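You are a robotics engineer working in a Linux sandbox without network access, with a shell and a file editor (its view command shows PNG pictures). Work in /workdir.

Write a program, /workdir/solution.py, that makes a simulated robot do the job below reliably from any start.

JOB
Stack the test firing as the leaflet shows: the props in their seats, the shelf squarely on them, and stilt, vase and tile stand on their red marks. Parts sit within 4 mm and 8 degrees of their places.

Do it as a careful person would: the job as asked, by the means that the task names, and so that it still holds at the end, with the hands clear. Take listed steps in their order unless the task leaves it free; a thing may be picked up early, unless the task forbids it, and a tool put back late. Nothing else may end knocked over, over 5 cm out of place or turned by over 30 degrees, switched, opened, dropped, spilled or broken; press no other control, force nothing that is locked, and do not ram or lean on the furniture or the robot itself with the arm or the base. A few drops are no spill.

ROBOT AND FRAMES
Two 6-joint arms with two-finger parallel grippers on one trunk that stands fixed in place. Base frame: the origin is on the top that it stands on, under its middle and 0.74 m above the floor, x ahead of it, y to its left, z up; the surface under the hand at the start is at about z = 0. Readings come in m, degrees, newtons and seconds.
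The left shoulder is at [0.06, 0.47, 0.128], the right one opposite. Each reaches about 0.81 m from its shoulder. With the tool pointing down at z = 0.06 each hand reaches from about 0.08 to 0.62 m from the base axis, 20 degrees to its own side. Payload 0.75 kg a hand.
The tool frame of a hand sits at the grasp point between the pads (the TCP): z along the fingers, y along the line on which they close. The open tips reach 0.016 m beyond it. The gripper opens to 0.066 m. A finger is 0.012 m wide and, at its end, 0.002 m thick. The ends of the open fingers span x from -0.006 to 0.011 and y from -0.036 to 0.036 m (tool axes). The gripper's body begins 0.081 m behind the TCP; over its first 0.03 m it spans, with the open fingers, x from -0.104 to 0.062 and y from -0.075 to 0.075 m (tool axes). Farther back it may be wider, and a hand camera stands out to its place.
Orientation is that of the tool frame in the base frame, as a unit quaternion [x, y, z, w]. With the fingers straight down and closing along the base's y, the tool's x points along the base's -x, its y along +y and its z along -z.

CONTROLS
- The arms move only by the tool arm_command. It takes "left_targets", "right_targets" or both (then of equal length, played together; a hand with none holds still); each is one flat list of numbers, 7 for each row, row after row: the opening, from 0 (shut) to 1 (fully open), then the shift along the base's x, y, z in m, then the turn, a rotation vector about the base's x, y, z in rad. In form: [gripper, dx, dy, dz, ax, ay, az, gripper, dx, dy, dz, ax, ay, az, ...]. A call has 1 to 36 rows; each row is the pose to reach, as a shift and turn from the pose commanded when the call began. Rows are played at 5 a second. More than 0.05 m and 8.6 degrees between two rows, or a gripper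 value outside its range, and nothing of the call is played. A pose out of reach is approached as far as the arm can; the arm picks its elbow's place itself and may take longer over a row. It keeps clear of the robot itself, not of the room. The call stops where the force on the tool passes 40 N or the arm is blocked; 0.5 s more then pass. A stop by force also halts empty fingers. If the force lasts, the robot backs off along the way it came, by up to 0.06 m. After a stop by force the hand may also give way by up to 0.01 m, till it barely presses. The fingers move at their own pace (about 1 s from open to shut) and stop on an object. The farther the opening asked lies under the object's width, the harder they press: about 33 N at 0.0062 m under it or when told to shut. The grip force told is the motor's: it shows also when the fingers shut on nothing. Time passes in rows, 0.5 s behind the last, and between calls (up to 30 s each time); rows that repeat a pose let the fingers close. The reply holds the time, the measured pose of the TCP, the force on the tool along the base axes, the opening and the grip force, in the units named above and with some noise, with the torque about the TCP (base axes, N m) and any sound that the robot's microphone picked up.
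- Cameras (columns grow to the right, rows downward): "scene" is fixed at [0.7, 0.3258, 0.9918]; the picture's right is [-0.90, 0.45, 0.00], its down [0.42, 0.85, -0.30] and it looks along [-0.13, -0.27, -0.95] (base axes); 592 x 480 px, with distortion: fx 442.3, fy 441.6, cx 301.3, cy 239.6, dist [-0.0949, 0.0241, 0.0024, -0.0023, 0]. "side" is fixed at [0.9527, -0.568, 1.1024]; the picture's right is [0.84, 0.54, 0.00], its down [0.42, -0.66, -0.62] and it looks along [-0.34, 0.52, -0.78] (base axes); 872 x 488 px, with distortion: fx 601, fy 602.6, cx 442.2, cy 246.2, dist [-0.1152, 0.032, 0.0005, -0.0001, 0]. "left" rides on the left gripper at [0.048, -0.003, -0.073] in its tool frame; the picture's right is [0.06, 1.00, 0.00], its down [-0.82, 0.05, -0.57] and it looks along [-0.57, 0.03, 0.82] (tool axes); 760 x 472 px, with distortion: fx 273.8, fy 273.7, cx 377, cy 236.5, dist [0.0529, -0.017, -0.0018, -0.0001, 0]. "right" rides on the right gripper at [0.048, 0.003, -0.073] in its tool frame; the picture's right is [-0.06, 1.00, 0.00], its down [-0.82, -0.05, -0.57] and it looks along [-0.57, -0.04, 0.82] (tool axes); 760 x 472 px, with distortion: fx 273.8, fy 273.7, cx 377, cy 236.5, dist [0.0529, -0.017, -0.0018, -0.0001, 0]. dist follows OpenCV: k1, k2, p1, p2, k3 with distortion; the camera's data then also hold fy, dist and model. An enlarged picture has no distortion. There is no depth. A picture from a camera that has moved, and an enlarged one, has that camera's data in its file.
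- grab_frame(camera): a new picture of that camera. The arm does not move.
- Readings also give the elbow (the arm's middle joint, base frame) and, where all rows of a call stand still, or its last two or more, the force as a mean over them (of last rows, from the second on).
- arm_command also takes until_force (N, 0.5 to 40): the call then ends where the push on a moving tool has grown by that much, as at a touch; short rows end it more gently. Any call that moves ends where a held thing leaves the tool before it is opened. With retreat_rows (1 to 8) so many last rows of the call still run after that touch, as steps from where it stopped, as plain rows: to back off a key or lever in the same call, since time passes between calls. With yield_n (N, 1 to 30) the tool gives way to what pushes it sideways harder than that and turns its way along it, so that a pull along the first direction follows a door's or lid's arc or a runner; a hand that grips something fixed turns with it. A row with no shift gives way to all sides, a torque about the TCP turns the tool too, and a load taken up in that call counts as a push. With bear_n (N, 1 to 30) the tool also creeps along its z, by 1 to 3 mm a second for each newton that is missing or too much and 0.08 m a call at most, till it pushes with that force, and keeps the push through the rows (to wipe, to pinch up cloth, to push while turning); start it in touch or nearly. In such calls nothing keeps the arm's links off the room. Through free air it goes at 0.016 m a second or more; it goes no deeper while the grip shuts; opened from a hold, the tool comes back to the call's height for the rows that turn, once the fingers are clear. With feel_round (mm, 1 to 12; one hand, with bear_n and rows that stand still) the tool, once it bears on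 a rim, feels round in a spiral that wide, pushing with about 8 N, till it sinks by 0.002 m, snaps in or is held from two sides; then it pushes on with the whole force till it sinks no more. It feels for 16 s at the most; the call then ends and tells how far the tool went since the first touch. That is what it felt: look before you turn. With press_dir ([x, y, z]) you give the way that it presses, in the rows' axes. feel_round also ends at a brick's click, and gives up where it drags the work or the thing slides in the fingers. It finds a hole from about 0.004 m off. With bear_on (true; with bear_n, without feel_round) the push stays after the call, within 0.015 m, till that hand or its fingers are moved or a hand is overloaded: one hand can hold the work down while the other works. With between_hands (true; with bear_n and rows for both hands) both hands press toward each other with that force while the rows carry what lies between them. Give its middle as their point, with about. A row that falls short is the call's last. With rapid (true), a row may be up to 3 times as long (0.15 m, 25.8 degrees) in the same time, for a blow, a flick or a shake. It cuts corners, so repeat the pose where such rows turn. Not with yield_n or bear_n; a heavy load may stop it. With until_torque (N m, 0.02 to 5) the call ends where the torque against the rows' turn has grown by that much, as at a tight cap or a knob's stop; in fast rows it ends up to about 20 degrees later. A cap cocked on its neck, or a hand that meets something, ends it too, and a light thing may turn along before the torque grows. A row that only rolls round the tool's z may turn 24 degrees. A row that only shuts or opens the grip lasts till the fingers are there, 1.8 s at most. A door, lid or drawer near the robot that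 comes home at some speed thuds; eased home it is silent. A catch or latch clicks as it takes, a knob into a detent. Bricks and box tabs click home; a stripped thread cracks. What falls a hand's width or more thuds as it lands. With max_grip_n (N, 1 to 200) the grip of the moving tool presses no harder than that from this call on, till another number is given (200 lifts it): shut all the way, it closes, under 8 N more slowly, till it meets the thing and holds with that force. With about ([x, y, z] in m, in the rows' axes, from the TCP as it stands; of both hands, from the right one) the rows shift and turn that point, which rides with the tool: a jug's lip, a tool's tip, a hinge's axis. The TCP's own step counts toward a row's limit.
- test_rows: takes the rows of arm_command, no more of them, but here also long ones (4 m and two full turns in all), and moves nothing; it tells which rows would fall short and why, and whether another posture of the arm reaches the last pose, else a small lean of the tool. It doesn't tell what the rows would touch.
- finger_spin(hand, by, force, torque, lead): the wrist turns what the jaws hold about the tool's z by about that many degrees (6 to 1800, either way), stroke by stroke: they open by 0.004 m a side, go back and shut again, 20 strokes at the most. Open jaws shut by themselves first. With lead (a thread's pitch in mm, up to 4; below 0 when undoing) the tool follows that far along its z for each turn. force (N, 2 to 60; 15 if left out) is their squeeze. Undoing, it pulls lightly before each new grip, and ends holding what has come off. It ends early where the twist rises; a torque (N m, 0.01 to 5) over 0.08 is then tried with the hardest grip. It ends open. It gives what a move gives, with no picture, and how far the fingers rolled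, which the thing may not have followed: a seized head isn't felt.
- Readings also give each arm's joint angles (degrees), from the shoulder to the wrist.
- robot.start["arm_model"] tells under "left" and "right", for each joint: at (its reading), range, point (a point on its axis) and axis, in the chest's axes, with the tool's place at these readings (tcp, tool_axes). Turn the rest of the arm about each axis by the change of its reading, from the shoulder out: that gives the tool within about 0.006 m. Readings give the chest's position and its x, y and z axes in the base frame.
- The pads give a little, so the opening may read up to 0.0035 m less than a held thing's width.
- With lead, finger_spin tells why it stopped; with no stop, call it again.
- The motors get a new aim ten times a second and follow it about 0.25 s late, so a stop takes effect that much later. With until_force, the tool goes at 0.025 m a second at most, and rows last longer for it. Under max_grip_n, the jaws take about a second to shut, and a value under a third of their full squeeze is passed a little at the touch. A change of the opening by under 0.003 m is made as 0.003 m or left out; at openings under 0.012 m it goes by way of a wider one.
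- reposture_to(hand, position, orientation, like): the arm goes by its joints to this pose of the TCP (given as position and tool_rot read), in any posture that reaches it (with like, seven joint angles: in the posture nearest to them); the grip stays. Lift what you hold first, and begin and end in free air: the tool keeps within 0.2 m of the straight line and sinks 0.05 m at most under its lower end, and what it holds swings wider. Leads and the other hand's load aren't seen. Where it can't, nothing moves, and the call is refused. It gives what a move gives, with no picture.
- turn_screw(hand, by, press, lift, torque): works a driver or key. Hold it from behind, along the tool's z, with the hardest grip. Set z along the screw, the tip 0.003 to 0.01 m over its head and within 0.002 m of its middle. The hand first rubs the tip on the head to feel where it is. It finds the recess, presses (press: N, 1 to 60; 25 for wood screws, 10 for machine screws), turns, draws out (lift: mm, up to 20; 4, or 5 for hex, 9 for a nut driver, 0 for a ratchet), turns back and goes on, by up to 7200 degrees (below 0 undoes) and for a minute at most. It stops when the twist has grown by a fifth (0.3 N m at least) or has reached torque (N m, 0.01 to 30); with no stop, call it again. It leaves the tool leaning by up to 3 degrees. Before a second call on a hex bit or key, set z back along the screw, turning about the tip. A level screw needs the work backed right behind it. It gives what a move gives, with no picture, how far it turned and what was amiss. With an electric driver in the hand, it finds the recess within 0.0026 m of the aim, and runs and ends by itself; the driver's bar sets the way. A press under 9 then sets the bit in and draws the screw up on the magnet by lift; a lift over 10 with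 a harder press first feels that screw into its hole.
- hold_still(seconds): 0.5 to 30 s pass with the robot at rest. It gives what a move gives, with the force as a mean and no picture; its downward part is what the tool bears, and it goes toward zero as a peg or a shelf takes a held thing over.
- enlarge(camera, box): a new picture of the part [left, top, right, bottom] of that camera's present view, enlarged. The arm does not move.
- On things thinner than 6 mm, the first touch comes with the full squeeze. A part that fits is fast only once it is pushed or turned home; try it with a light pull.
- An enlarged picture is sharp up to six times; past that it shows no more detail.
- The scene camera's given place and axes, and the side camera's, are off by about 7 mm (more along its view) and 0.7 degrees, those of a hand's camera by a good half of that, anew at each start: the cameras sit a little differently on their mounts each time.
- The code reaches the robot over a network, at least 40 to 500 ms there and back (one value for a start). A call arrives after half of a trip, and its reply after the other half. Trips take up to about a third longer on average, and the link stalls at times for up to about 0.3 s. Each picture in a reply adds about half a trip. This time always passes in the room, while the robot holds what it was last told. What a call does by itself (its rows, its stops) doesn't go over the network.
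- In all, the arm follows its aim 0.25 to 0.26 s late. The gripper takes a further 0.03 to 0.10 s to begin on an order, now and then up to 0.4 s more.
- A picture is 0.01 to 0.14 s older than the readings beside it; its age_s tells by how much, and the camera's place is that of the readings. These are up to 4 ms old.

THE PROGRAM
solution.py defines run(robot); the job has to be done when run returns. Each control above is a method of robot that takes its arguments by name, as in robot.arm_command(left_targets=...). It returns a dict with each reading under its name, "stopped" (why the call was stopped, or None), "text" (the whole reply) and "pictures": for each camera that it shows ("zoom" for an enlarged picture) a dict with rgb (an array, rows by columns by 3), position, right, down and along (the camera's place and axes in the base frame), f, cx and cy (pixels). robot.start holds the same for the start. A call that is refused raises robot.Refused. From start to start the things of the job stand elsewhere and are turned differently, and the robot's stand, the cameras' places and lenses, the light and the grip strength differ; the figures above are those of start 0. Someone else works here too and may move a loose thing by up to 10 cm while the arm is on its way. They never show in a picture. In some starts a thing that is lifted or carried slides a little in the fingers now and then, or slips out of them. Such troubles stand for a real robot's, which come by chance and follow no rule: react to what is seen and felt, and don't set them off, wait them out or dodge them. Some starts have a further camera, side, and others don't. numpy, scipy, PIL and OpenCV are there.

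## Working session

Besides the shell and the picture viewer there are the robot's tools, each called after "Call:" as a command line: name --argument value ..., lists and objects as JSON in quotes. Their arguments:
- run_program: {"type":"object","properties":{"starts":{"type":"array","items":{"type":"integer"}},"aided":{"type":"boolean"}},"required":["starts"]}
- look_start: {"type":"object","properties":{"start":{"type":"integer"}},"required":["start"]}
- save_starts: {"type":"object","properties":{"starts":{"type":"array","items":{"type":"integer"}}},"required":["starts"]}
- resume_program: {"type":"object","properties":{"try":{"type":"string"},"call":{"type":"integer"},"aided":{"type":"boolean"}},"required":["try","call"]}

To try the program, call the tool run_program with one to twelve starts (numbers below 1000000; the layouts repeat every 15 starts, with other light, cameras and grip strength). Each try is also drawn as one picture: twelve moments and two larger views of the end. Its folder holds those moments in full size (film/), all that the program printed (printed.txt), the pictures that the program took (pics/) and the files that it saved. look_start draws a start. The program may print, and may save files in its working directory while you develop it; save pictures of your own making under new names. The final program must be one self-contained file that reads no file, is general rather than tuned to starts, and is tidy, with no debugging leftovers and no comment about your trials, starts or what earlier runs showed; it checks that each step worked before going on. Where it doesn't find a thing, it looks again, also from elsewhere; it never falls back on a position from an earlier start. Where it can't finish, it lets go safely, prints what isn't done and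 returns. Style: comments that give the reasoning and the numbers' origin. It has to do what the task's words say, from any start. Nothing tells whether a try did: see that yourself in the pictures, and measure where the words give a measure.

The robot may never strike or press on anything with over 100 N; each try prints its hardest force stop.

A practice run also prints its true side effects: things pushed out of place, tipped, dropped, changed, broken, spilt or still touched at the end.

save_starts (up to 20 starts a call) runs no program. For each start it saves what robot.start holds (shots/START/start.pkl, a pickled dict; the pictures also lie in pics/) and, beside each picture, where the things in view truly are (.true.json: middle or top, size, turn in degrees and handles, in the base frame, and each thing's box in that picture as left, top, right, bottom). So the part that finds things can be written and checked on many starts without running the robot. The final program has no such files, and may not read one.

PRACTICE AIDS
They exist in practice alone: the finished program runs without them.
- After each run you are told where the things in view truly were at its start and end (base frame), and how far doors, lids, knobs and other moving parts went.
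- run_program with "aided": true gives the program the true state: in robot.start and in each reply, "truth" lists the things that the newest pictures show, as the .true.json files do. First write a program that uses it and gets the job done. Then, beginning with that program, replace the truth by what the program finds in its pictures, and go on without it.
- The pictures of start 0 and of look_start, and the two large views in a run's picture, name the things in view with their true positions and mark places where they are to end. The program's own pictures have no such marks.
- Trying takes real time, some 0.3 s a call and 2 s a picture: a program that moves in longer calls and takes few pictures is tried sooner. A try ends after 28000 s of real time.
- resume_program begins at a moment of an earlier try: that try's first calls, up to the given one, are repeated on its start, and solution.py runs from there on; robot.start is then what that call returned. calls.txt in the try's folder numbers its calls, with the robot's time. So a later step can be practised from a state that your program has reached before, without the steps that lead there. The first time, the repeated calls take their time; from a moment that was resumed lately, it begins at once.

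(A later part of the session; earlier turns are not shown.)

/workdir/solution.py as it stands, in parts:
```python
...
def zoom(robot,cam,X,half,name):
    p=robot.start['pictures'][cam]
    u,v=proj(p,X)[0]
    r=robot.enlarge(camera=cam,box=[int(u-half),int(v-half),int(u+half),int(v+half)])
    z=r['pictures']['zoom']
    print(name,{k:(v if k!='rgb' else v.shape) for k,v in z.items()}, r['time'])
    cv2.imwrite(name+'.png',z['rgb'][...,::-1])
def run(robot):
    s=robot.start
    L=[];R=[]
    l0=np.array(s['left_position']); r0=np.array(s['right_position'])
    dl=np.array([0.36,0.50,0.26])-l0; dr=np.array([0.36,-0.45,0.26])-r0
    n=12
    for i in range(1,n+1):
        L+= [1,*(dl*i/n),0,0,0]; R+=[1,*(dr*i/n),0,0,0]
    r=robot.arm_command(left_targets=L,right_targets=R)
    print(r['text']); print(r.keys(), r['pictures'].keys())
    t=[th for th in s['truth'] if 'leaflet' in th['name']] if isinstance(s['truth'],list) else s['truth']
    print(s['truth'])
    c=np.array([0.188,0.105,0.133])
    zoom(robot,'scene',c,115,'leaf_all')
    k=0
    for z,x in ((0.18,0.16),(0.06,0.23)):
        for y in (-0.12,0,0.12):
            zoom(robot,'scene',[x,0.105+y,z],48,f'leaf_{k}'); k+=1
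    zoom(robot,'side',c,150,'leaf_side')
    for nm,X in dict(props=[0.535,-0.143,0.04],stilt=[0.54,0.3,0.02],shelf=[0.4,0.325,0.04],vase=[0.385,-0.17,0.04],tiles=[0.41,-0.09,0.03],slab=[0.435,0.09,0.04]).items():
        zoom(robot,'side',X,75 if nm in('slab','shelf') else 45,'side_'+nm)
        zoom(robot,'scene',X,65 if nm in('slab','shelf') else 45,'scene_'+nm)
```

```bash
cd /workdir; python3 - <<'EOF'
s=open('solution.py').read()
s=s.replace("    r=robot.enlarge(camera=cam,box=[int(u-half),int(v-half),int(u+half),int(v+half)])","    H,W=p['rgb'].shape[:2]\n    r=robot.enlarge(camera=cam,box=[max(0,int(u-half)),max(0,int(v-half)),min(W,int(u+half)),min(H,int(v+half))])")
s=s.replace("    print(s['truth'])\n","")
open('solution.py','w').write(s)
EOF
cat runs/003_start7/printed.txt | head -30; ls runs/003_start7 runs/003_start7/pics
```

```text
time: 3.0
left_position: [0.3588, 0.4989, 0.2599]
left_tool_rot: [0.002, 1.0, -0.003, -0.014]
left_wrist_force: [-3.8, -1.4, -4.2]
left_moment: [-0.04, -0.08, 0.06]
left_grip_width: 0.0659
left_grasp_force: 0.0
left_joint angles: [-5.6, -9.9, 0.0, 95.0, 0.1, 96.5, -5.9]
left_elbow: [0.0671, 0.4708, 0.434]
right_position: [0.3576, -0.4483, 0.2622]
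right_tool_rot: [-0.002, 1.0, -0.001, -0.008]
right_wrist_force: [-1.6, 0.7, -0.4]
right_moment: [0.01, 0.06, -0.07]
right_grip_width: 0.0659
right_grasp_force: 0.0
right_joint angles: [4.2, -10.7, 0.0, 95.3, 0.0, 96.3, 4.0]
right_elbow: [0.0629, -0.4699, 0.4339]
left joints allow a turn about the tool's z of: [160.0, -180.0]
right joints allow a turn about the tool's z of: [170.0, -170.0]
chest position: [-0.0001, 0.0001, 0.128]
chest axes: [[1.0, 0.0, 0.0], [0.0, 1.0, 0.0], [0.0, 0.0, 1.0]]
dict_keys(['stopped', 'text', 'time', 'left_position', 'left_tool_rot', 'left_wrist_force', 'left_moment', 'left_grip_width', 'left_grasp_force', 'left_joint angles', 'left_elbow', 'right_position', 'right_tool_rot', 'right_wrist_force', 'right_moment', 'right_grip_width', 'right_grasp_force', 'right_joint angles', 'right_elbow', "left joints allow a turn about the tool's z of", "right joints allow a turn about the tool's z of", 'chest position', 'chest axes', 'truth', 'pictures']) dict_keys([])
[{'name': 'kiln prop', 'centre': [0.54, -0.205, 0.044], 'size': [0.026, 0.024, 0.064], 'yaw': 90.0, 'tilt': 0, 'foot_top_z': [0.012, 0.076]}, {'name': 'kiln prop', 'centre': [0.528, -0.143, 0.044], 'size': [0.026, 0.024, 0.064], 'yaw': 90.0, 'tilt': 0, 'foot_top_z': [0.012, 0.076]}, {'name': 'kiln prop', 'centre': [0.54, -0.081, 0.044], 'size': [0.026, 0.024, 0.064], 'yaw': 90.0, 'tilt': 0, 'foot_top_z': [0.012, 0.076]}, {'name': 'crown stilt', 'centre': [0.54, 0.25, 0.019], 'size': [0.043, 0.041, 0.014], 'yaw': 90.0, 'tilt': 0, 'foot_top_z': [0.012, 0.026]}, {'name': 'glazed tea bowl', 'centre': [0.54, 0.345, 0.03], 'size': [0.057, 0.054, 0.036], 'yaw': 90.0, 'tilt': 0, 'foot_top_z': [0.012, 0.048]}, {'name': 'slotted kiln shelf', 'centre': [0.4, 0.325, 0.047], 'size': [0.164, 0.124, 0.01],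 'yaw': 90.0, 'tilt': 0, 'foot_top_z': [0.042, 0.052]}, {'name': 'glazed bud vase', 'centre': [0.385, -0.2, 0.047], 'size': [0.052, 0.049, 0.07], 'yaw': 90.0, 'tilt': 0, 'foot_top_z': [0.012, 0.082]}, {'name': 'tile stand', 'centre': [0.457, -0.11, 0.021], 'size': [0.074, 0.026, 0.018], 'yaw': 90.0, 'tilt': 0, 'foot_top_z': [0.012, 0.03]}, {'name': 'dipped test tile', 'centre': [0.37, -0.06, 0.042], 'size': [0.026, 0.007, 0.05], 'yaw': 90.0, 'tilt': 0, 'foot_top_z': [0.017, 0.067]}, {'name': 'dipped test tile', 'centre': [0.37, -0.12, 0.042], 'size': [0.026, 0.007, 0.05], 'yaw': 90.0, 'tilt': 0, 'foot_top_z': [0.017, 0.067]}, {'name': 'test firing leaflet', 'centre': [0.188, 0.105, 0.133], 'size': [0.42, 0.193, 0.265], 'yaw': 90.0, 'tilt': 0, 'foot_top_z': [0.0, 0.265]}, {'name': 'kiln floor slab', 'centre': [0.435, 0.09, 0.027], 'size': [0.2, 0.16, 0.03], 'yaw': 90.0, 'tilt': 0, 'foot_top_z': [0.012, 0.042]}, {'name': 'kiln ware board', 'centre': [0.455, 0.09, 0.021], 'size': [0.68, 0.28, 0.042], 'yaw': 90.0, 'tilt': 0, 'foot_top_z': [0.0, 0.042]}]
Traceback (most recent call last):
  File "solution.py", line 27, in run
    zoom(robot,'scene',c,115,'leaf_all')
runs/003_start7:
calls.txt
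film
film.png
pics
printed.txt
solution.py

runs/003_start7/pics:
000_left.json
000_left.png
000_right.json
000_right.png
000_scene.json
000_scene.png
000_side.json
000_side.png
```

Call:
run_program --starts '[7]' --aided true

```text
start 7: the program crashed; ended at 3 s after 2 calls; force stops 0; side effects: none; picture: runs/004_start7/film.png
truly, at the start (base frame, m): kiln prop middle [0.54, -0.205, 0.044], turned 90.0 degrees; kiln prop middle [0.528, -0.143, 0.044], turned 90.0 degrees; kiln prop middle [0.54, -0.081, 0.044], turned 90.0 degrees; crown stilt middle [0.54, 0.25, 0.019], turned 90.0 degrees; glazed tea bowl middle [0.54, 0.345, 0.03], turned 90.0 degrees; slotted kiln shelf middle [0.4, 0.325, 0.047], turned 90.0 degrees; glazed bud vase middle [0.385, -0.2, 0.047], turned 90.0 degrees; tile stand middle [0.457, -0.11, 0.021], turned 90.0 degrees; dipped test tile middle [0.37, -0.06, 0.042], turned 90.0 degrees; dipped test tile middle [0.37, -0.12, 0.042], turned 90.0 degrees; test firing leaflet middle [0.188, 0.105, 0.133], turned 90.0 degrees; kiln floor slab middle [0.435, 0.09, 0.027], turned 90.0 degrees; kiln ware board middle [0.455, 0.09, 0.021], turned 90.0 degrees
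truly, at the end (base frame, m): kiln prop middle [0.54, -0.205, 0.044], turned 90.0 degrees; kiln prop middle [0.528, -0.143, 0.044], turned 90.0 degrees; kiln prop middle [0.54, -0.081, 0.044], turned 90.0 degrees; crown stilt middle [0.54, 0.25, 0.019], turned 90.0 degrees; glazed tea bowl middle [0.54, 0.345, 0.03], turned 90.0 degrees; slotted kiln shelf middle [0.4, 0.325, 0.047], turned 90.0 degrees; glazed bud vase middle [0.385, -0.2, 0.047], turned 90.0 degrees; tile stand middle [0.457, -0.11, 0.021], turned 90.0 degrees; dipped test tile middle [0.37, -0.06, 0.042], turned 90.0 degrees; dipped test tile middle [0.37, -0.12, 0.042], turned 90.0 degrees
time: 3.1
left_position: [0.359, 0.4989, 0.2595]
left_tool_rot: [0.002, 1.0, -0.003, -0.014]
left_wrist_force: [-3.7, -1.6, -4.2]
left_moment: [-0.02, -0.08, 0.05]
left_grip_width: 0.0659
left_grasp_force: 0.0
left_joint angles: [-5.6, -9.9, 0.0, 95.1, 0.1, 96.4, -5.8]
left_elbow: [0.0671, 0.4708, 0.434]
right_position: [0.3573, -0.4484, 0.2623]
right_tool_rot: [-0.002, 1.0, -0.001, -0.008]
right_wrist_force: [-2.0, 0.6, -0.6]
right_moment: [0.01, 0.06, -0.07]
right_grip_width: 0.0659
right_grasp_force: 0.0
right_joint angles: [4.2, -10.8, 0.0, 95.4, 0.0, 96.3, 4.0]
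right_elbow: [0.0619, -0.4699, 0.4339]
left joints allow a turn about the tool's z of: [160.0, -180.0]
right joints allow a turn about the tool's z of: [170.0, -170.0]
chest position: [-0.0001, 0.0001, 0.128]
chest axes: [[1.0, 0.0, 0.0], [0.0, 1.0, 0.0], [0.0, 0.0, 1.0]]
dict_keys(['stopped', 'text', 'time', 'left_position', 'left_tool_rot', 'left_wrist_force', 'left_moment', 'left_grip_width', 'left_grasp_force', 'left_joint angles', 'left_elbow', 'right_position', 'right_tool_rot', 'right_wrist_force', 'right_moment', 'right_grip_width', 'right_grasp_force', 'right_joint angles', 'right_elbow', "left joints allow a turn about the tool's z of", "right joints allow a turn about the tool's z of", 'chest position', 'chest axes', 'truth', 'pictures']) dict_keys([])
Traceback (most recent call last):
  File "solution.py", line 27, in run
    zoom(robot,'scene',c,115,'leaf_all')
    ~~~~^^^^^^^^^^^^^^^^^^^^^^^^^^^^^^^^
  File "solution.py", line 13, in zoom
    print(name,{k:(v if k!='rgb' else v.shape) for k,v in z.items()}, r['time'])
                                                                      ~^^^^^^^^
KeyError: 'time'
```

```bash
cd /workdir; sed -i "s/, r\['time'\])/, r['text'], list(r.keys()))/" solution.py
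```

```text
(no output)
```

Call:
run_program --starts '[7]' --aided true

```text
start 7: the program ran to its end; ended at 8 s after 21 calls; force stops 0; side effects: none; picture: runs/005_start7/film.png
truly, at the start (base frame, m): kiln prop middle [0.54, -0.205, 0.044], turned 90.0 degrees; kiln prop middle [0.528, -0.143, 0.044], turned 90.0 degrees; kiln prop middle [0.54, -0.081, 0.044], turned 90.0 degrees; crown stilt middle [0.54, 0.25, 0.019], turned 90.0 degrees; glazed tea bowl middle [0.54, 0.345, 0.03], turned 90.0 degrees; slotted kiln shelf middle [0.4, 0.325, 0.047], turned 90.0 degrees; glazed bud vase middle [0.385, -0.2, 0.047], turned 90.0 degrees; tile stand middle [0.457, -0.11, 0.021], turned 90.0 degrees; dipped test tile middle [0.37, -0.06, 0.042], turned 90.0 degrees; dipped test tile middle [0.37, -0.12, 0.042], turned 90.0 degrees; test firing leaflet middle [0.188, 0.105, 0.133], turned 90.0 degrees; kiln floor slab middle [0.435, 0.09, 0.027], turned 90.0 degrees; kiln ware board middle [0.455, 0.09, 0.021], turned 90.0 degrees
truly, at the end (base frame, m): kiln prop middle [0.54, -0.205, 0.044], turned 90.0 degrees; kiln prop middle [0.528, -0.143, 0.044], turned 90.0 degrees; kiln prop middle [0.54, -0.081, 0.044], turned 90.0 degrees; crown stilt middle [0.54, 0.25, 0.019], turned 90.0 degrees; glazed tea bowl middle [0.54, 0.345, 0.03], turned 90.0 degrees; slotted kiln shelf middle [0.4, 0.325, 0.047], turned 90.0 degrees; glazed bud vase middle [0.385, -0.2, 0.047], turned 90.0 degrees; tile stand middle [0.457, -0.11, 0.021], turned 90.0 degrees; dipped test tile middle [0.37, -0.06, 0.042], turned 90.0 degrees; dipped test tile middle [0.37, -0.12, 0.042], turned 90.0 degrees
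pped', 'text', '3.61 times; it has an f, cx and cy of its own', 'truth', 'pictures']
side_vase {'position': array([0.827 , 0.6214, 0.7896]), 'right': array([-0.8818,  0.4715,  0.    ]), 'down': array([ 0.3362,  0.6288, -0.7011]), 'along': array([-0.3306, -0.6183, -0.713 ]), 'f': 2841.6, 'cx': 399.0, 'cy': 542.3, 'age_s': 0.069, 'rgb': (487, 872, 3)} 5.40 times; it has an f, cx and cy of its own ['stopped', 'text', '5.40 times; it has an f, cx and cy of its own', 'truth', 'pictures']
scene_vase {'position': array([0.784 , 0.024 , 1.0049]), 'right': array([0.2419, 0.9703, 0.    ]), 'down': array([ 0.9379, -0.2338, -0.2564]), 'along': array([-0.2488,  0.062 , -0.9666]), 'f': 2595.0, 'cx': 1032.1, 'cy': 454.3, 'age_s': 0.071, 'rgb': (483, 592, 3)} 5.27 times; it has an f, cx and cy of its own ['stopped', 'text', '5.27 times; it has an f, cx and cy of its own', 'truth', 'pictures']
side_tiles {'position': array([0.827 , 0.6214, 0.7896]), 'right': array([-0.8818,  0.4715,  0.    ]), 'down': array([ 0.3362,  0.6288, -0.7011]), 'along': array([-0.3306, -0.6183, -0.713 ]), 'f': 2847.2, 'cx': 355.5, 'cy': 385.5, 'age_s': 0.074, 'rgb': (487, 872, 3)} 5.41 times; it has an f, cx and cy of its own ['stopped', 'text', '5.41 times; it has an f, cx and cy of its own', 'truth', 'pictures']
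scene_tiles {'position': array([0.784 , 0.024 , 1.0049]), 'right': array([0.2419, 0.9703, 0.    ]), 'down': array([ 0.9379, -0.2338, -0.2564]), 'along': array([-0.2488,  0.062 , -0.9666]), 'f': 2609.7, 'cx': 809.9, 'cy': 432.6, 'age_s': 0.089, 'rgb': (483, 592, 3)} 5.30 times; it has an f, cx and cy of its own ['stopped', 'text', '5.30 times; it has an f, cx and cy of its own', 'truth', 'pictures']
side_slab {'position': array([0.827 , 0.6214, 0.7896]), 'right': array([-0.8818,  0.4715,  0.    ]), 'down': array([ 0.3362,  0.6288, -0.7011]), 'along': array([-0.3306, -0.6183, -0.713 ]), 'f': 1697.9, 'cx': 273.3, 'cy': 143.2, 'age_s': 0.082, 'rgb': (487, 872, 3)} 3.23 times; it has an f, cx and cy of its own ['stopped', 'text', '3.23 times; it has an f, cx and cy of its own', 'truth', 'pictures']
scene_slab {'position': array([0.784 , 0.024 , 1.0049]), 'right': array([0.2419, 0.9703, 0.    ]), 'down': array([ 0.9379, -0.2338, -0.2564]), 'along': array([-0.2488,  0.062 , -0.9666]), 'f': 1810.8, 'cx': 333.7, 'cy': 414.5, 'age_s': 0.097, 'rgb': (483, 592, 3)} 3.68 times; it has an f, cx and cy of its own ['stopped', 'text', '3.68 times; it has an f, cx and cy of its own', 'truth', 'pictures']
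```

```bash
cd /workdir; ls runs/005_start7; cat runs/005_start7/calls.txt | head; python3 -c "
import cv2, numpy as np
d='runs/005_start7/'
def sheet(names,n,out):
    ims=[cv2.imread(d+x+'.png') for x in names]
    H=max(i.shape[0] for i in ims);W=max(i.shape[1] for i in ims)
    ims=[cv2.copyMakeBorder(i,0,H-i.shape[0],0,W-i.shape[1],0) for i in ims]
    while len(ims)%n: ims.append(np.zeros_like(ims[0]))
    cv2.imwrite(out,np.vstack([np.hstack(ims[i:i+n]) for i in range(0,len(ims),n)]))
sheet([f'leaf_{k}' for k in range(6)],3,'v/leaf.png')
sheet(['leaf_all','leaf_side'],2,'v/leaf2.png')
N='props stilt shelf vase tiles slab'.split()
sheet(['side_'+k for k in N],2,'v/side.png')
sheet(['scene_'+k for k in N],3,'v/scene.png')
"
```

```text
calls.txt
film
film.png
leaf_0.png
leaf_1.png
leaf_2.png
leaf_3.png
leaf_4.png
leaf_5.png
leaf_all.png
leaf_side.png
pics
printed.txt
scene_props.png
scene_shelf.png
scene_slab.png
scene_stilt.png
scene_tiles.png
scene_vase.png
side_props.png
side_shelf.png
side_slab.png
side_stilt.png
side_tiles.png
side_vase.png
solution.py
1 3.1 s arm_command
2 3.2 s enlarge
3 3.4 s enlarge
4 3.6 s enlarge
5 3.8 s enlarge
6 4.0 s enlarge
7 4.3 s enlarge
8 4.5 s enlarge
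9 4.7 s enlarge
10 5.0 s enlarge
```

View /workdir/v/leaf.png

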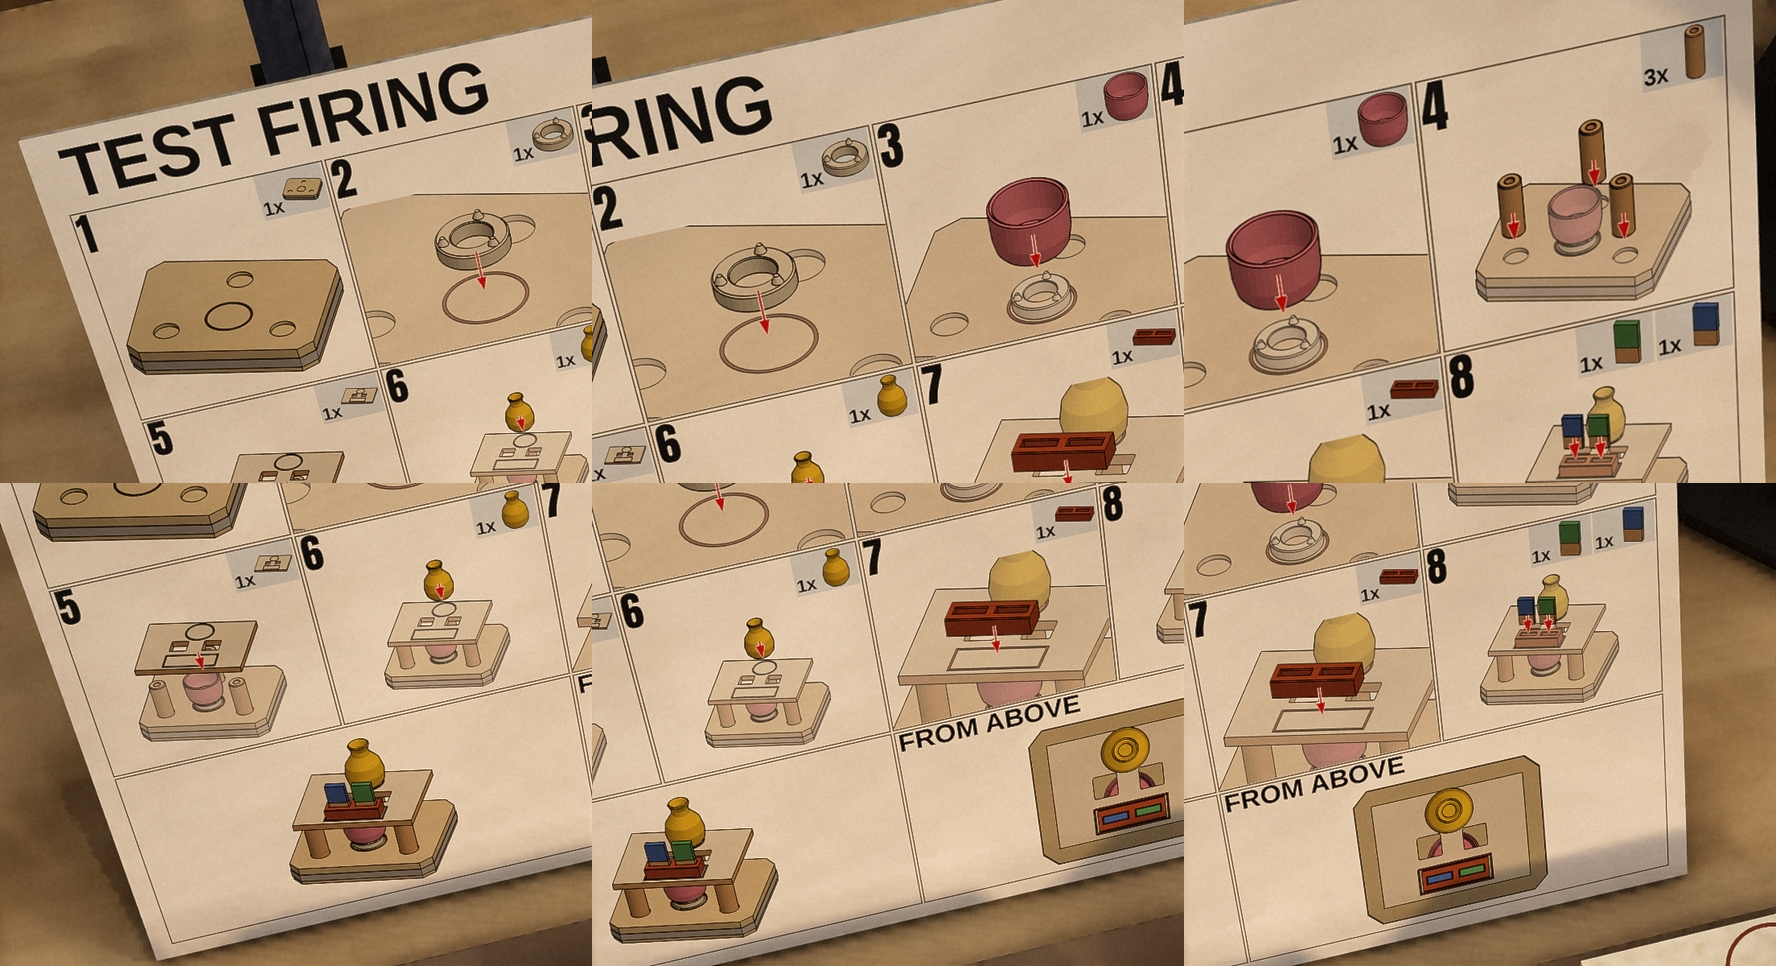

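View /workdir/v/leaf2.png

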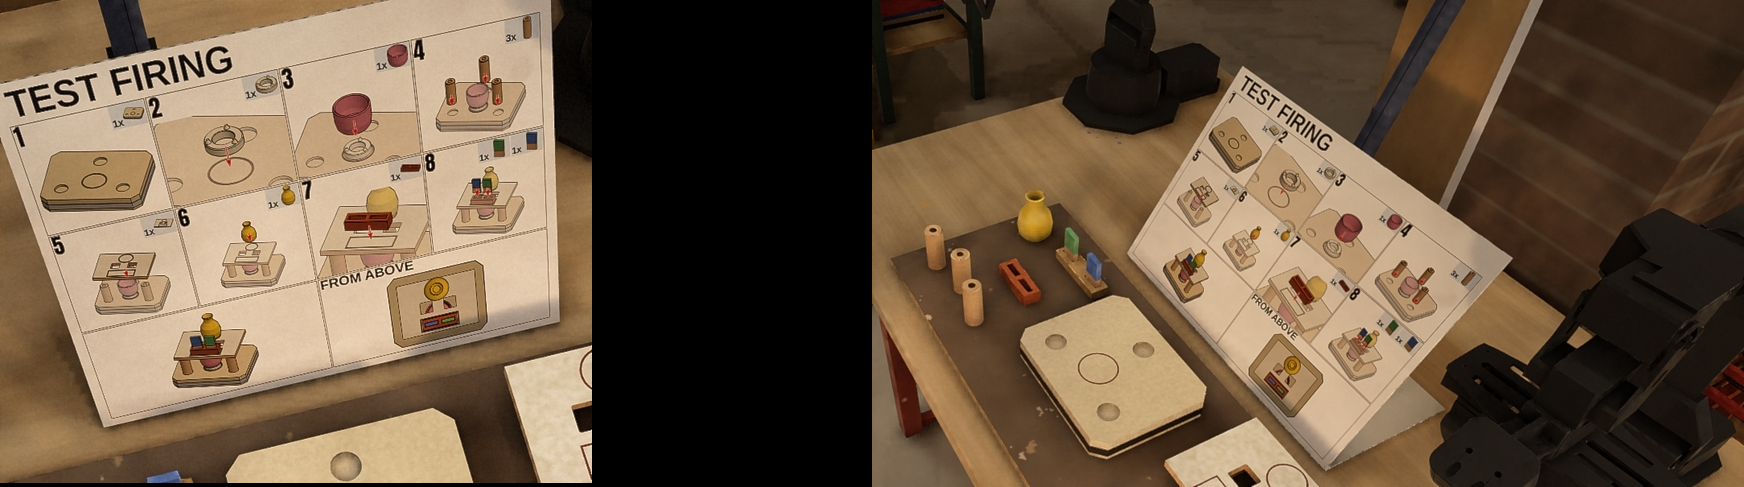

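View /workdir/v/side.png

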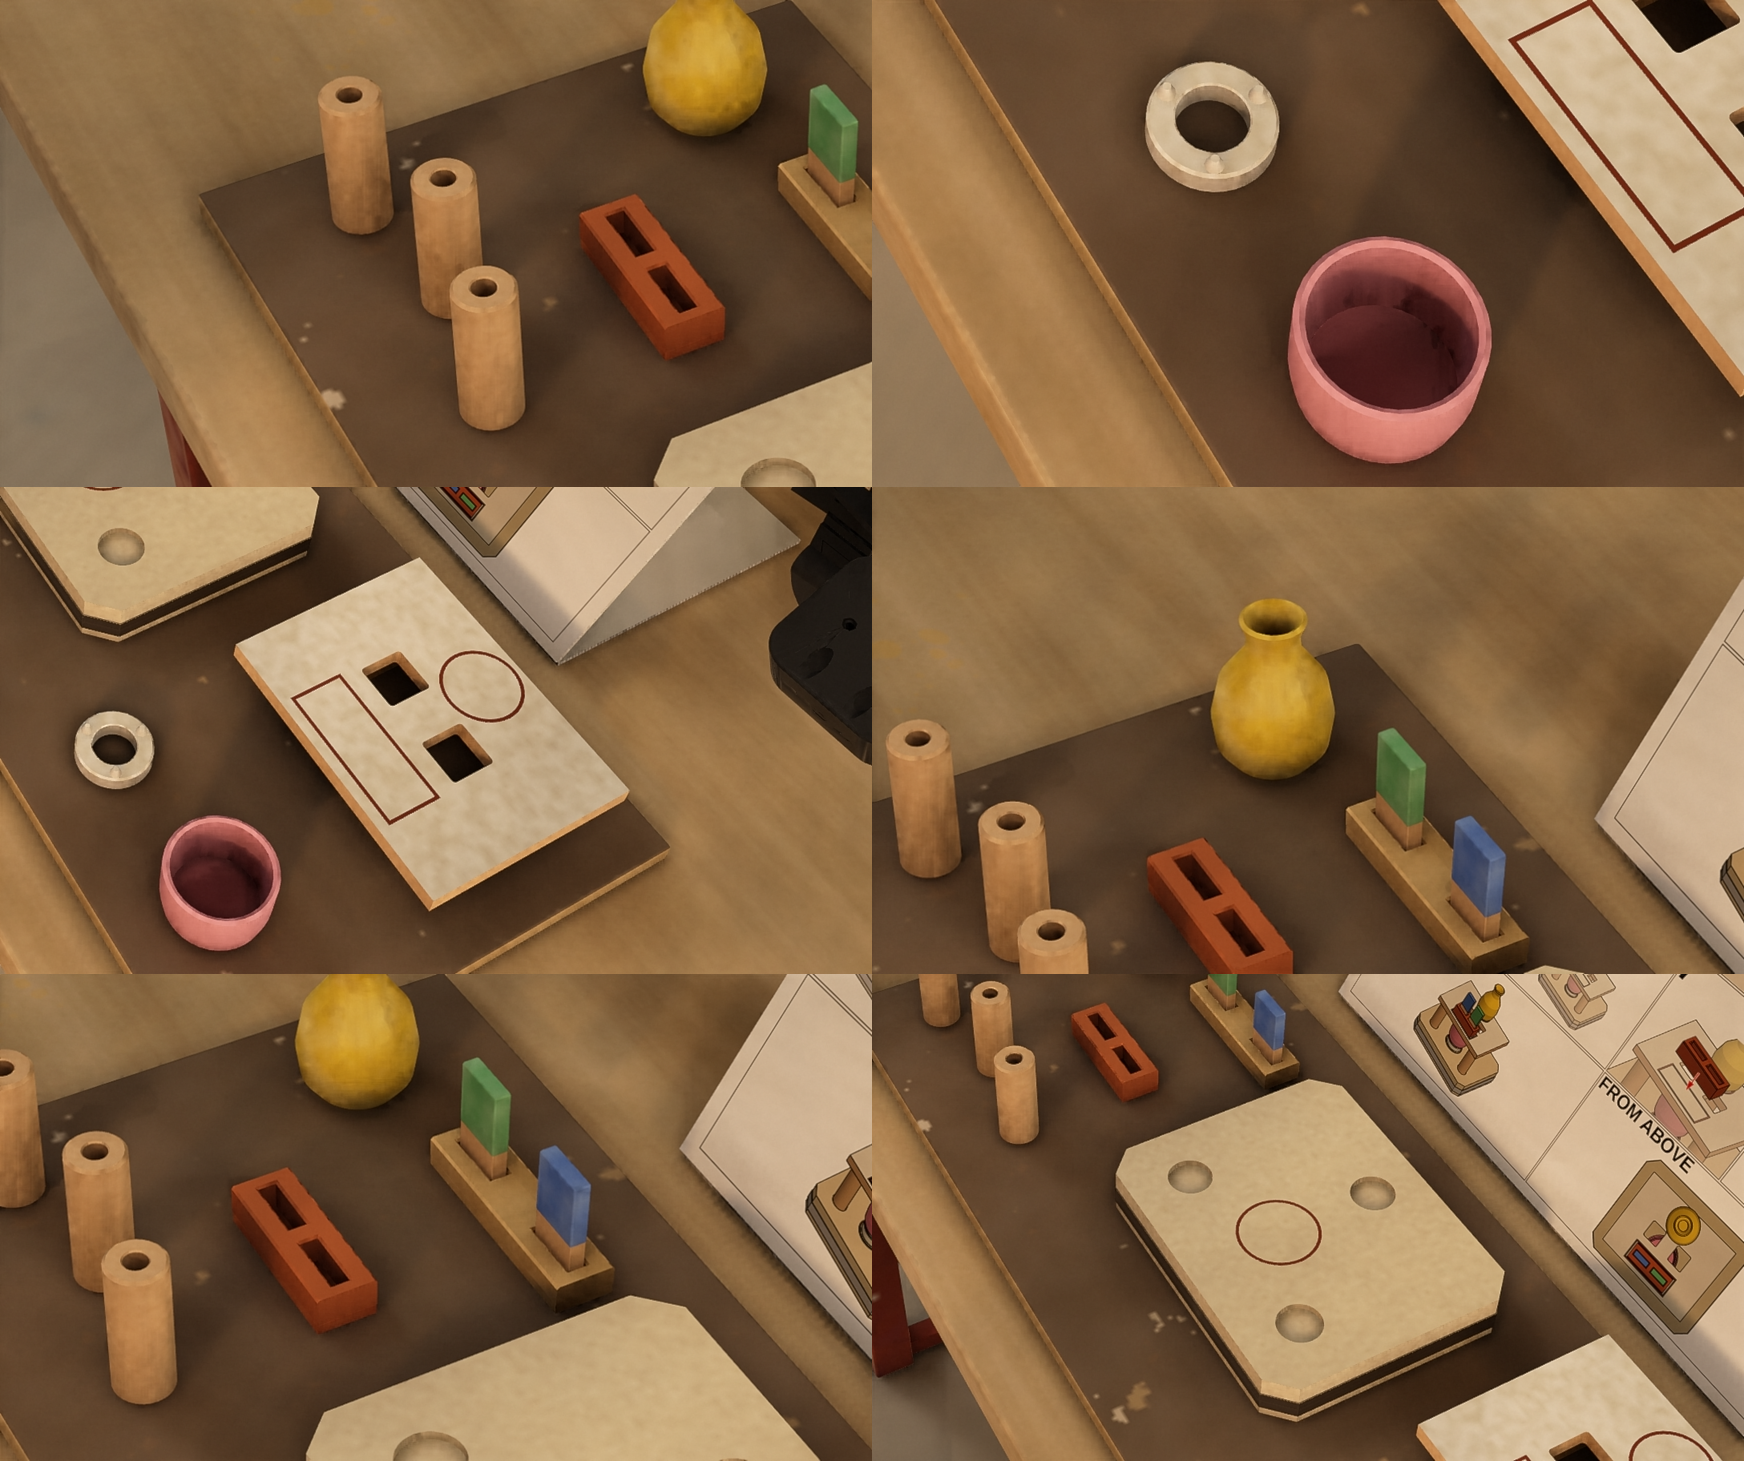

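View /workdir/v/scene.png

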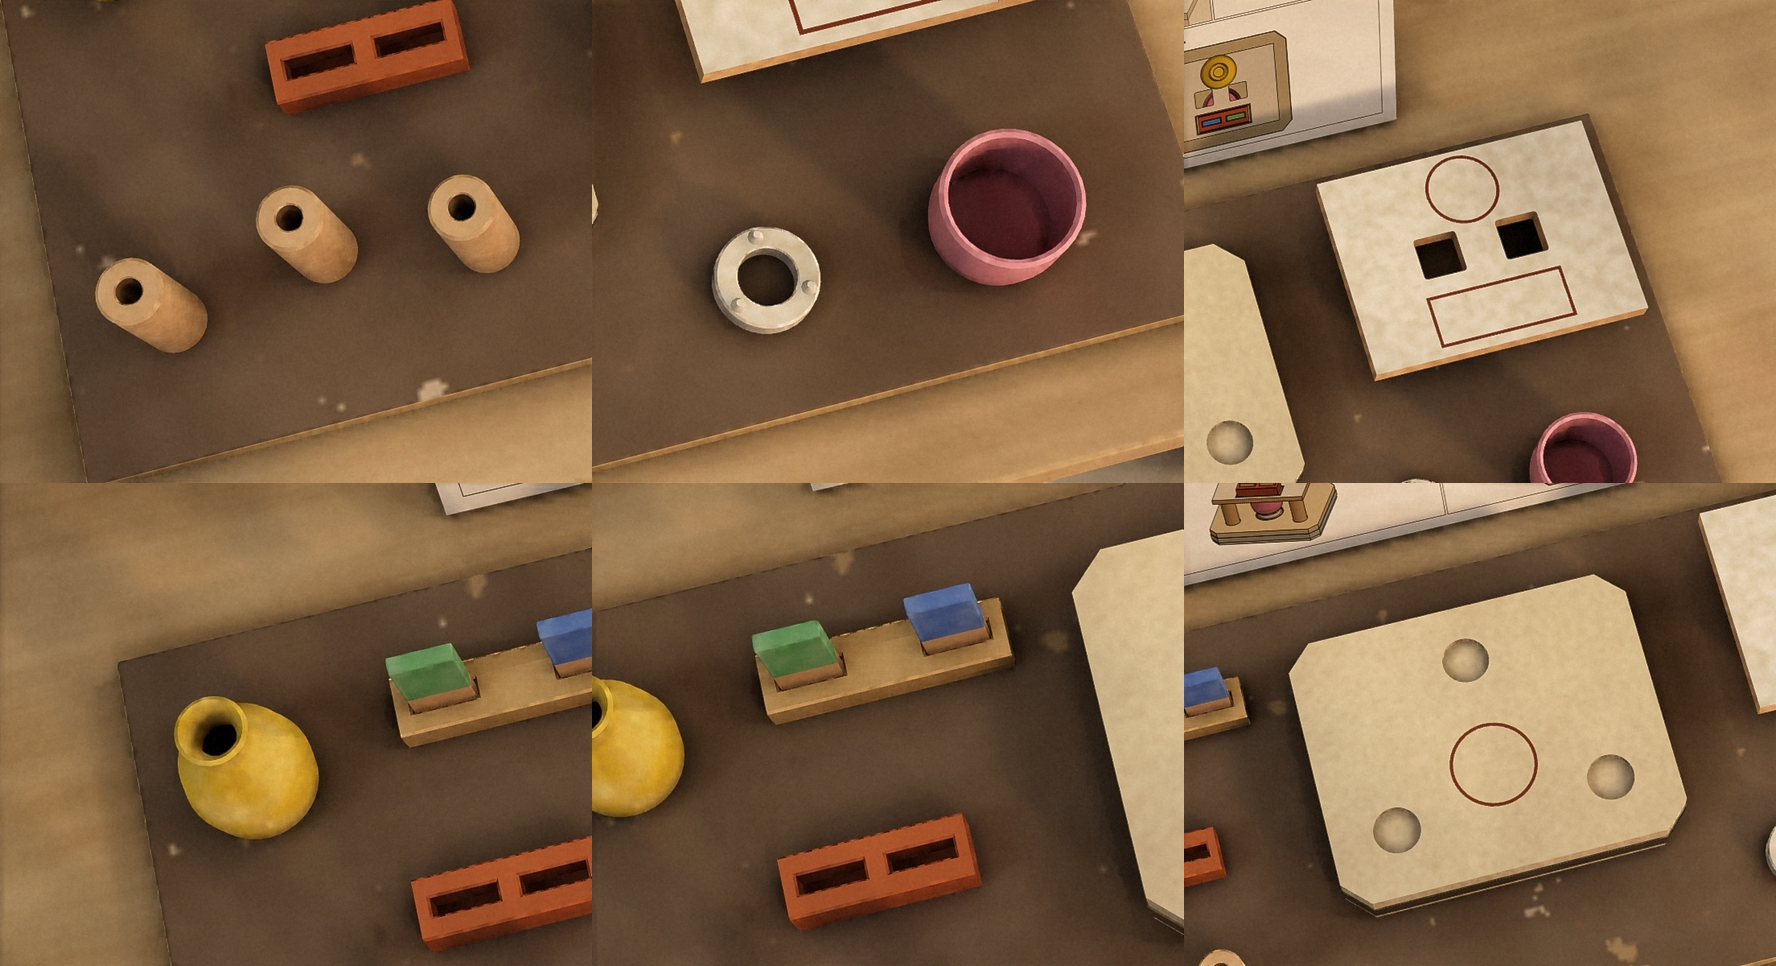

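View /workdir/runs/005_start7/film.png

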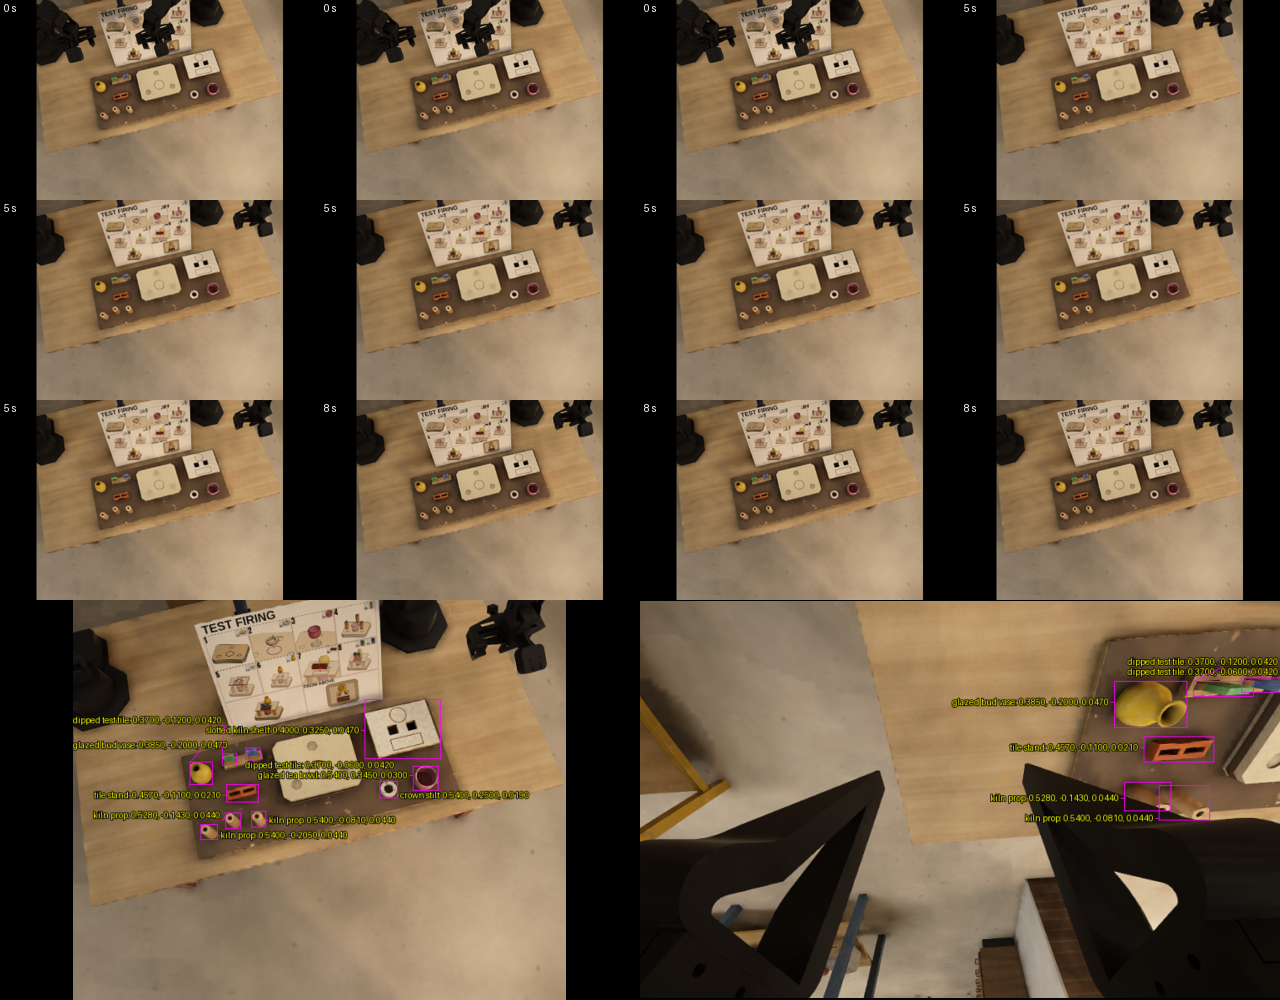

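```bash
cd /workdir; ls runs/005_start7/film runs/005_start7/pics | head -70
```

```text
runs/005_start7/film:
00_0s.png
01_0s.png
02_0s.png
03_5s.png
04_5s.png
05_5s.png
06_5s.png
07_5s.png
08_5s.png
09_8s.png
10_8s.png
11_8s.png

runs/005_start7/pics:
000_left.json
000_left.png
000_right.json
000_right.png
000_scene.json
000_scene.png
000_side.json
000_side.png
002_zoom.json
002_zoom.png
003_zoom.json
003_zoom.png
004_zoom.json
004_zoom.png
005_zoom.json
005_zoom.png
006_zoom.json
006_zoom.png
007_zoom.json
007_zoom.png
008_zoom.json
008_zoom.png
009_zoom.json
009_zoom.png
010_zoom.json
010_zoom.png
011_zoom.json
011_zoom.png
013_zoom.json
013_zoom.png
014_zoom.json
014_zoom.png
015_zoom.json
015_zoom.png
016_zoom.json
016_zoom.png
017_zoom.json
017_zoom.png
018_zoom.json
018_zoom.png
019_zoom.json
019_zoom.png
020_zoom.json
020_zoom.png
021_zoom.json
021_zoom.png
022_zoom.json
022_zoom.png
```

```bash
mkdir -p /workdir/dev; cd /workdir; cat > dev/base.py <<'EOF'
import numpy as np, cv2, pickle, time
from scipy.spatial.transform import Rotation as Rot
np.set_printoptions(precision=4,suppress=True,linewidth=160)
DOWN=np.diag([-1.,1,-1])
def ori(az=0,tilt=0,flip=False):
    R=Rot.from_euler('z',az,degrees=True).as_matrix()@Rot.from_euler('y',-tilt,degrees=True).as_matrix()@DOWN
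    return R@np.diag([-1.,-1,1]) if flip else R
def proj(p, X):
    X=np.atleast_2d(X)-p['position']
    x=X@p['right']/(X@p['along']); y=X@p['down']/(X@p['along'])
    r2=x*x+y*y; k=p.get('dist',np.zeros(5)); s=1+k[0]*r2+k[1]*r2*r2
    return np.c_[x*s*p['f']+p['cx'], y*s*p['f']+p['cy']]
class B:
    def __init__(s,robot):
        s.robot=robot; s.r=robot.start; s.g={'left':1,'right':1}; s.log=[]
    def pose(s,h):
        return np.array(s.r[h+'_position']),Rot.from_quat(s.r[h+'_tool_rot']).as_matrix()
    def rel(s,h,dp,dr=(0,0,0),g=None,step=0.03,astep=7,hold=0,n=None,**kw):
        dp=np.array(dp,float);dr=np.array(dr,float)
        if g is not None: s.g[h]=g
        if n is None: n=max(1,int(np.ceil(max(np.linalg.norm(dp)/step,np.degrees(np.linalg.norm(dr))/astep))))
        rows=[[s.g[h],*(dp*i/n),*(dr*i/n)] for i in range(1,n+1)]
        rows+=[rows[-1]]*hold
        s.r=s.robot.arm_command(**{h+'_targets':[float(v) for r in rows for v in r]},**kw)
        if s.r['stopped']: print('STOP',s.r['stopped'])
        return s.r
    def go(s,h,p,R,it=1,**kw):
        for i in range(it):
            p0,R0=s.pose(h)
            s.rel(h,np.array(p)-p0,Rot.from_matrix(R@R0.T).as_rotvec(),**kw)
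        p0,R0=s.pose(h)
        print(h,'to',np.array(p),'err mm',(p0-p)*1e3,'deg',np.degrees(Rot.from_matrix(R0@R.T).as_rotvec()),s.r[h+'_joint angles'],s.r[h+'_wrist_force'])
    def keep(s,name,pic):
        s.log.append(dict(name=name,pic=pic,r={k:v for k,v in s.r.items() if k!='pictures'}))
    def shot(s,cam,name):
        r=s.robot.grab_frame(camera=cam); s.keep(name,r['pictures'][cam]); return r['pictures'][cam]
    def zoom(s,cam,X,half,name):
        p=s.robot.start['pictures'][cam]
        u,v=proj(p,X)[0]; H,W=p['rgb'].shape[:2]
        s.box(cam,[max(0,int(u-half)),max(0,int(v-half)),min(W,int(u+half)),min(H,int(v+half))],name)
    def box(s,cam,box,name):
        r=s.robot.enlarge(camera=cam,box=box); s.keep(name,r['pictures']['zoom'])
    def save(s):
        pickle.dump(s.log,open('log.pkl','wb'))
EOF
cat > dev/e1.py <<'EOF'
def run(robot):
    b=B(robot); t0=time.time()
    b.go('right',[0.36,-0.45,0.26],ori())
    cam=robot.start['pictures']['scene']
    P=np.array([0.45,0.33,0.30])
    # hand horizontal under the scene camera, rolled
    b.go('left',P,ori(),it=1)
    d=P-np.array([0.1,0,0])-cam['position']; d/=np.linalg.norm(d)
    z=np.array([1,-0.2,0.]); z-=d*(z@d); z/=np.linalg.norm(z)
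    P=np.array([0.6,0.30,0.33])
    d=P-0.08*z-cam['position']; d/=np.linalg.norm(d); z-=d*(z@d); z/=np.linalg.norm(z)
    R0=np.c_[d,np.cross(z,d),z]
    for k,(roll,g) in enumerate([(0,1),(0,0.4),(0,0),(90,1),(45,1),(160,1)]):
        b.go('left',P,R0@Rot.from_euler('z',roll,degrees=True).as_matrix(),it=2,g=g,hold=3)
        b.zoom('scene',P-0.10*z,100,f'hand_{roll}_{g}')
        if roll==0: b.shot('left',f'fingers_{g}')
    b.go('left',[0.45,0.3,0.2],ori(),it=2)
    print('friction test')
    for ax in range(3):
        for sgn in (1,-1):
            out=[]
            p0,_=b.pose('left')
            for i in range(8):
                b.rel('left',np.eye(3)[ax]*0.001*sgn)
                out.append((b.pose('left')[0]-p0)*1e3)
            print(ax,sgn,np.array(out).T.round(1), b.r['left_wrist_force'])
    b.save(); print('real',time.time()-t0)
EOF
cat dev/base.py dev/e1.py > solution.py
```

```text
(no output)
```

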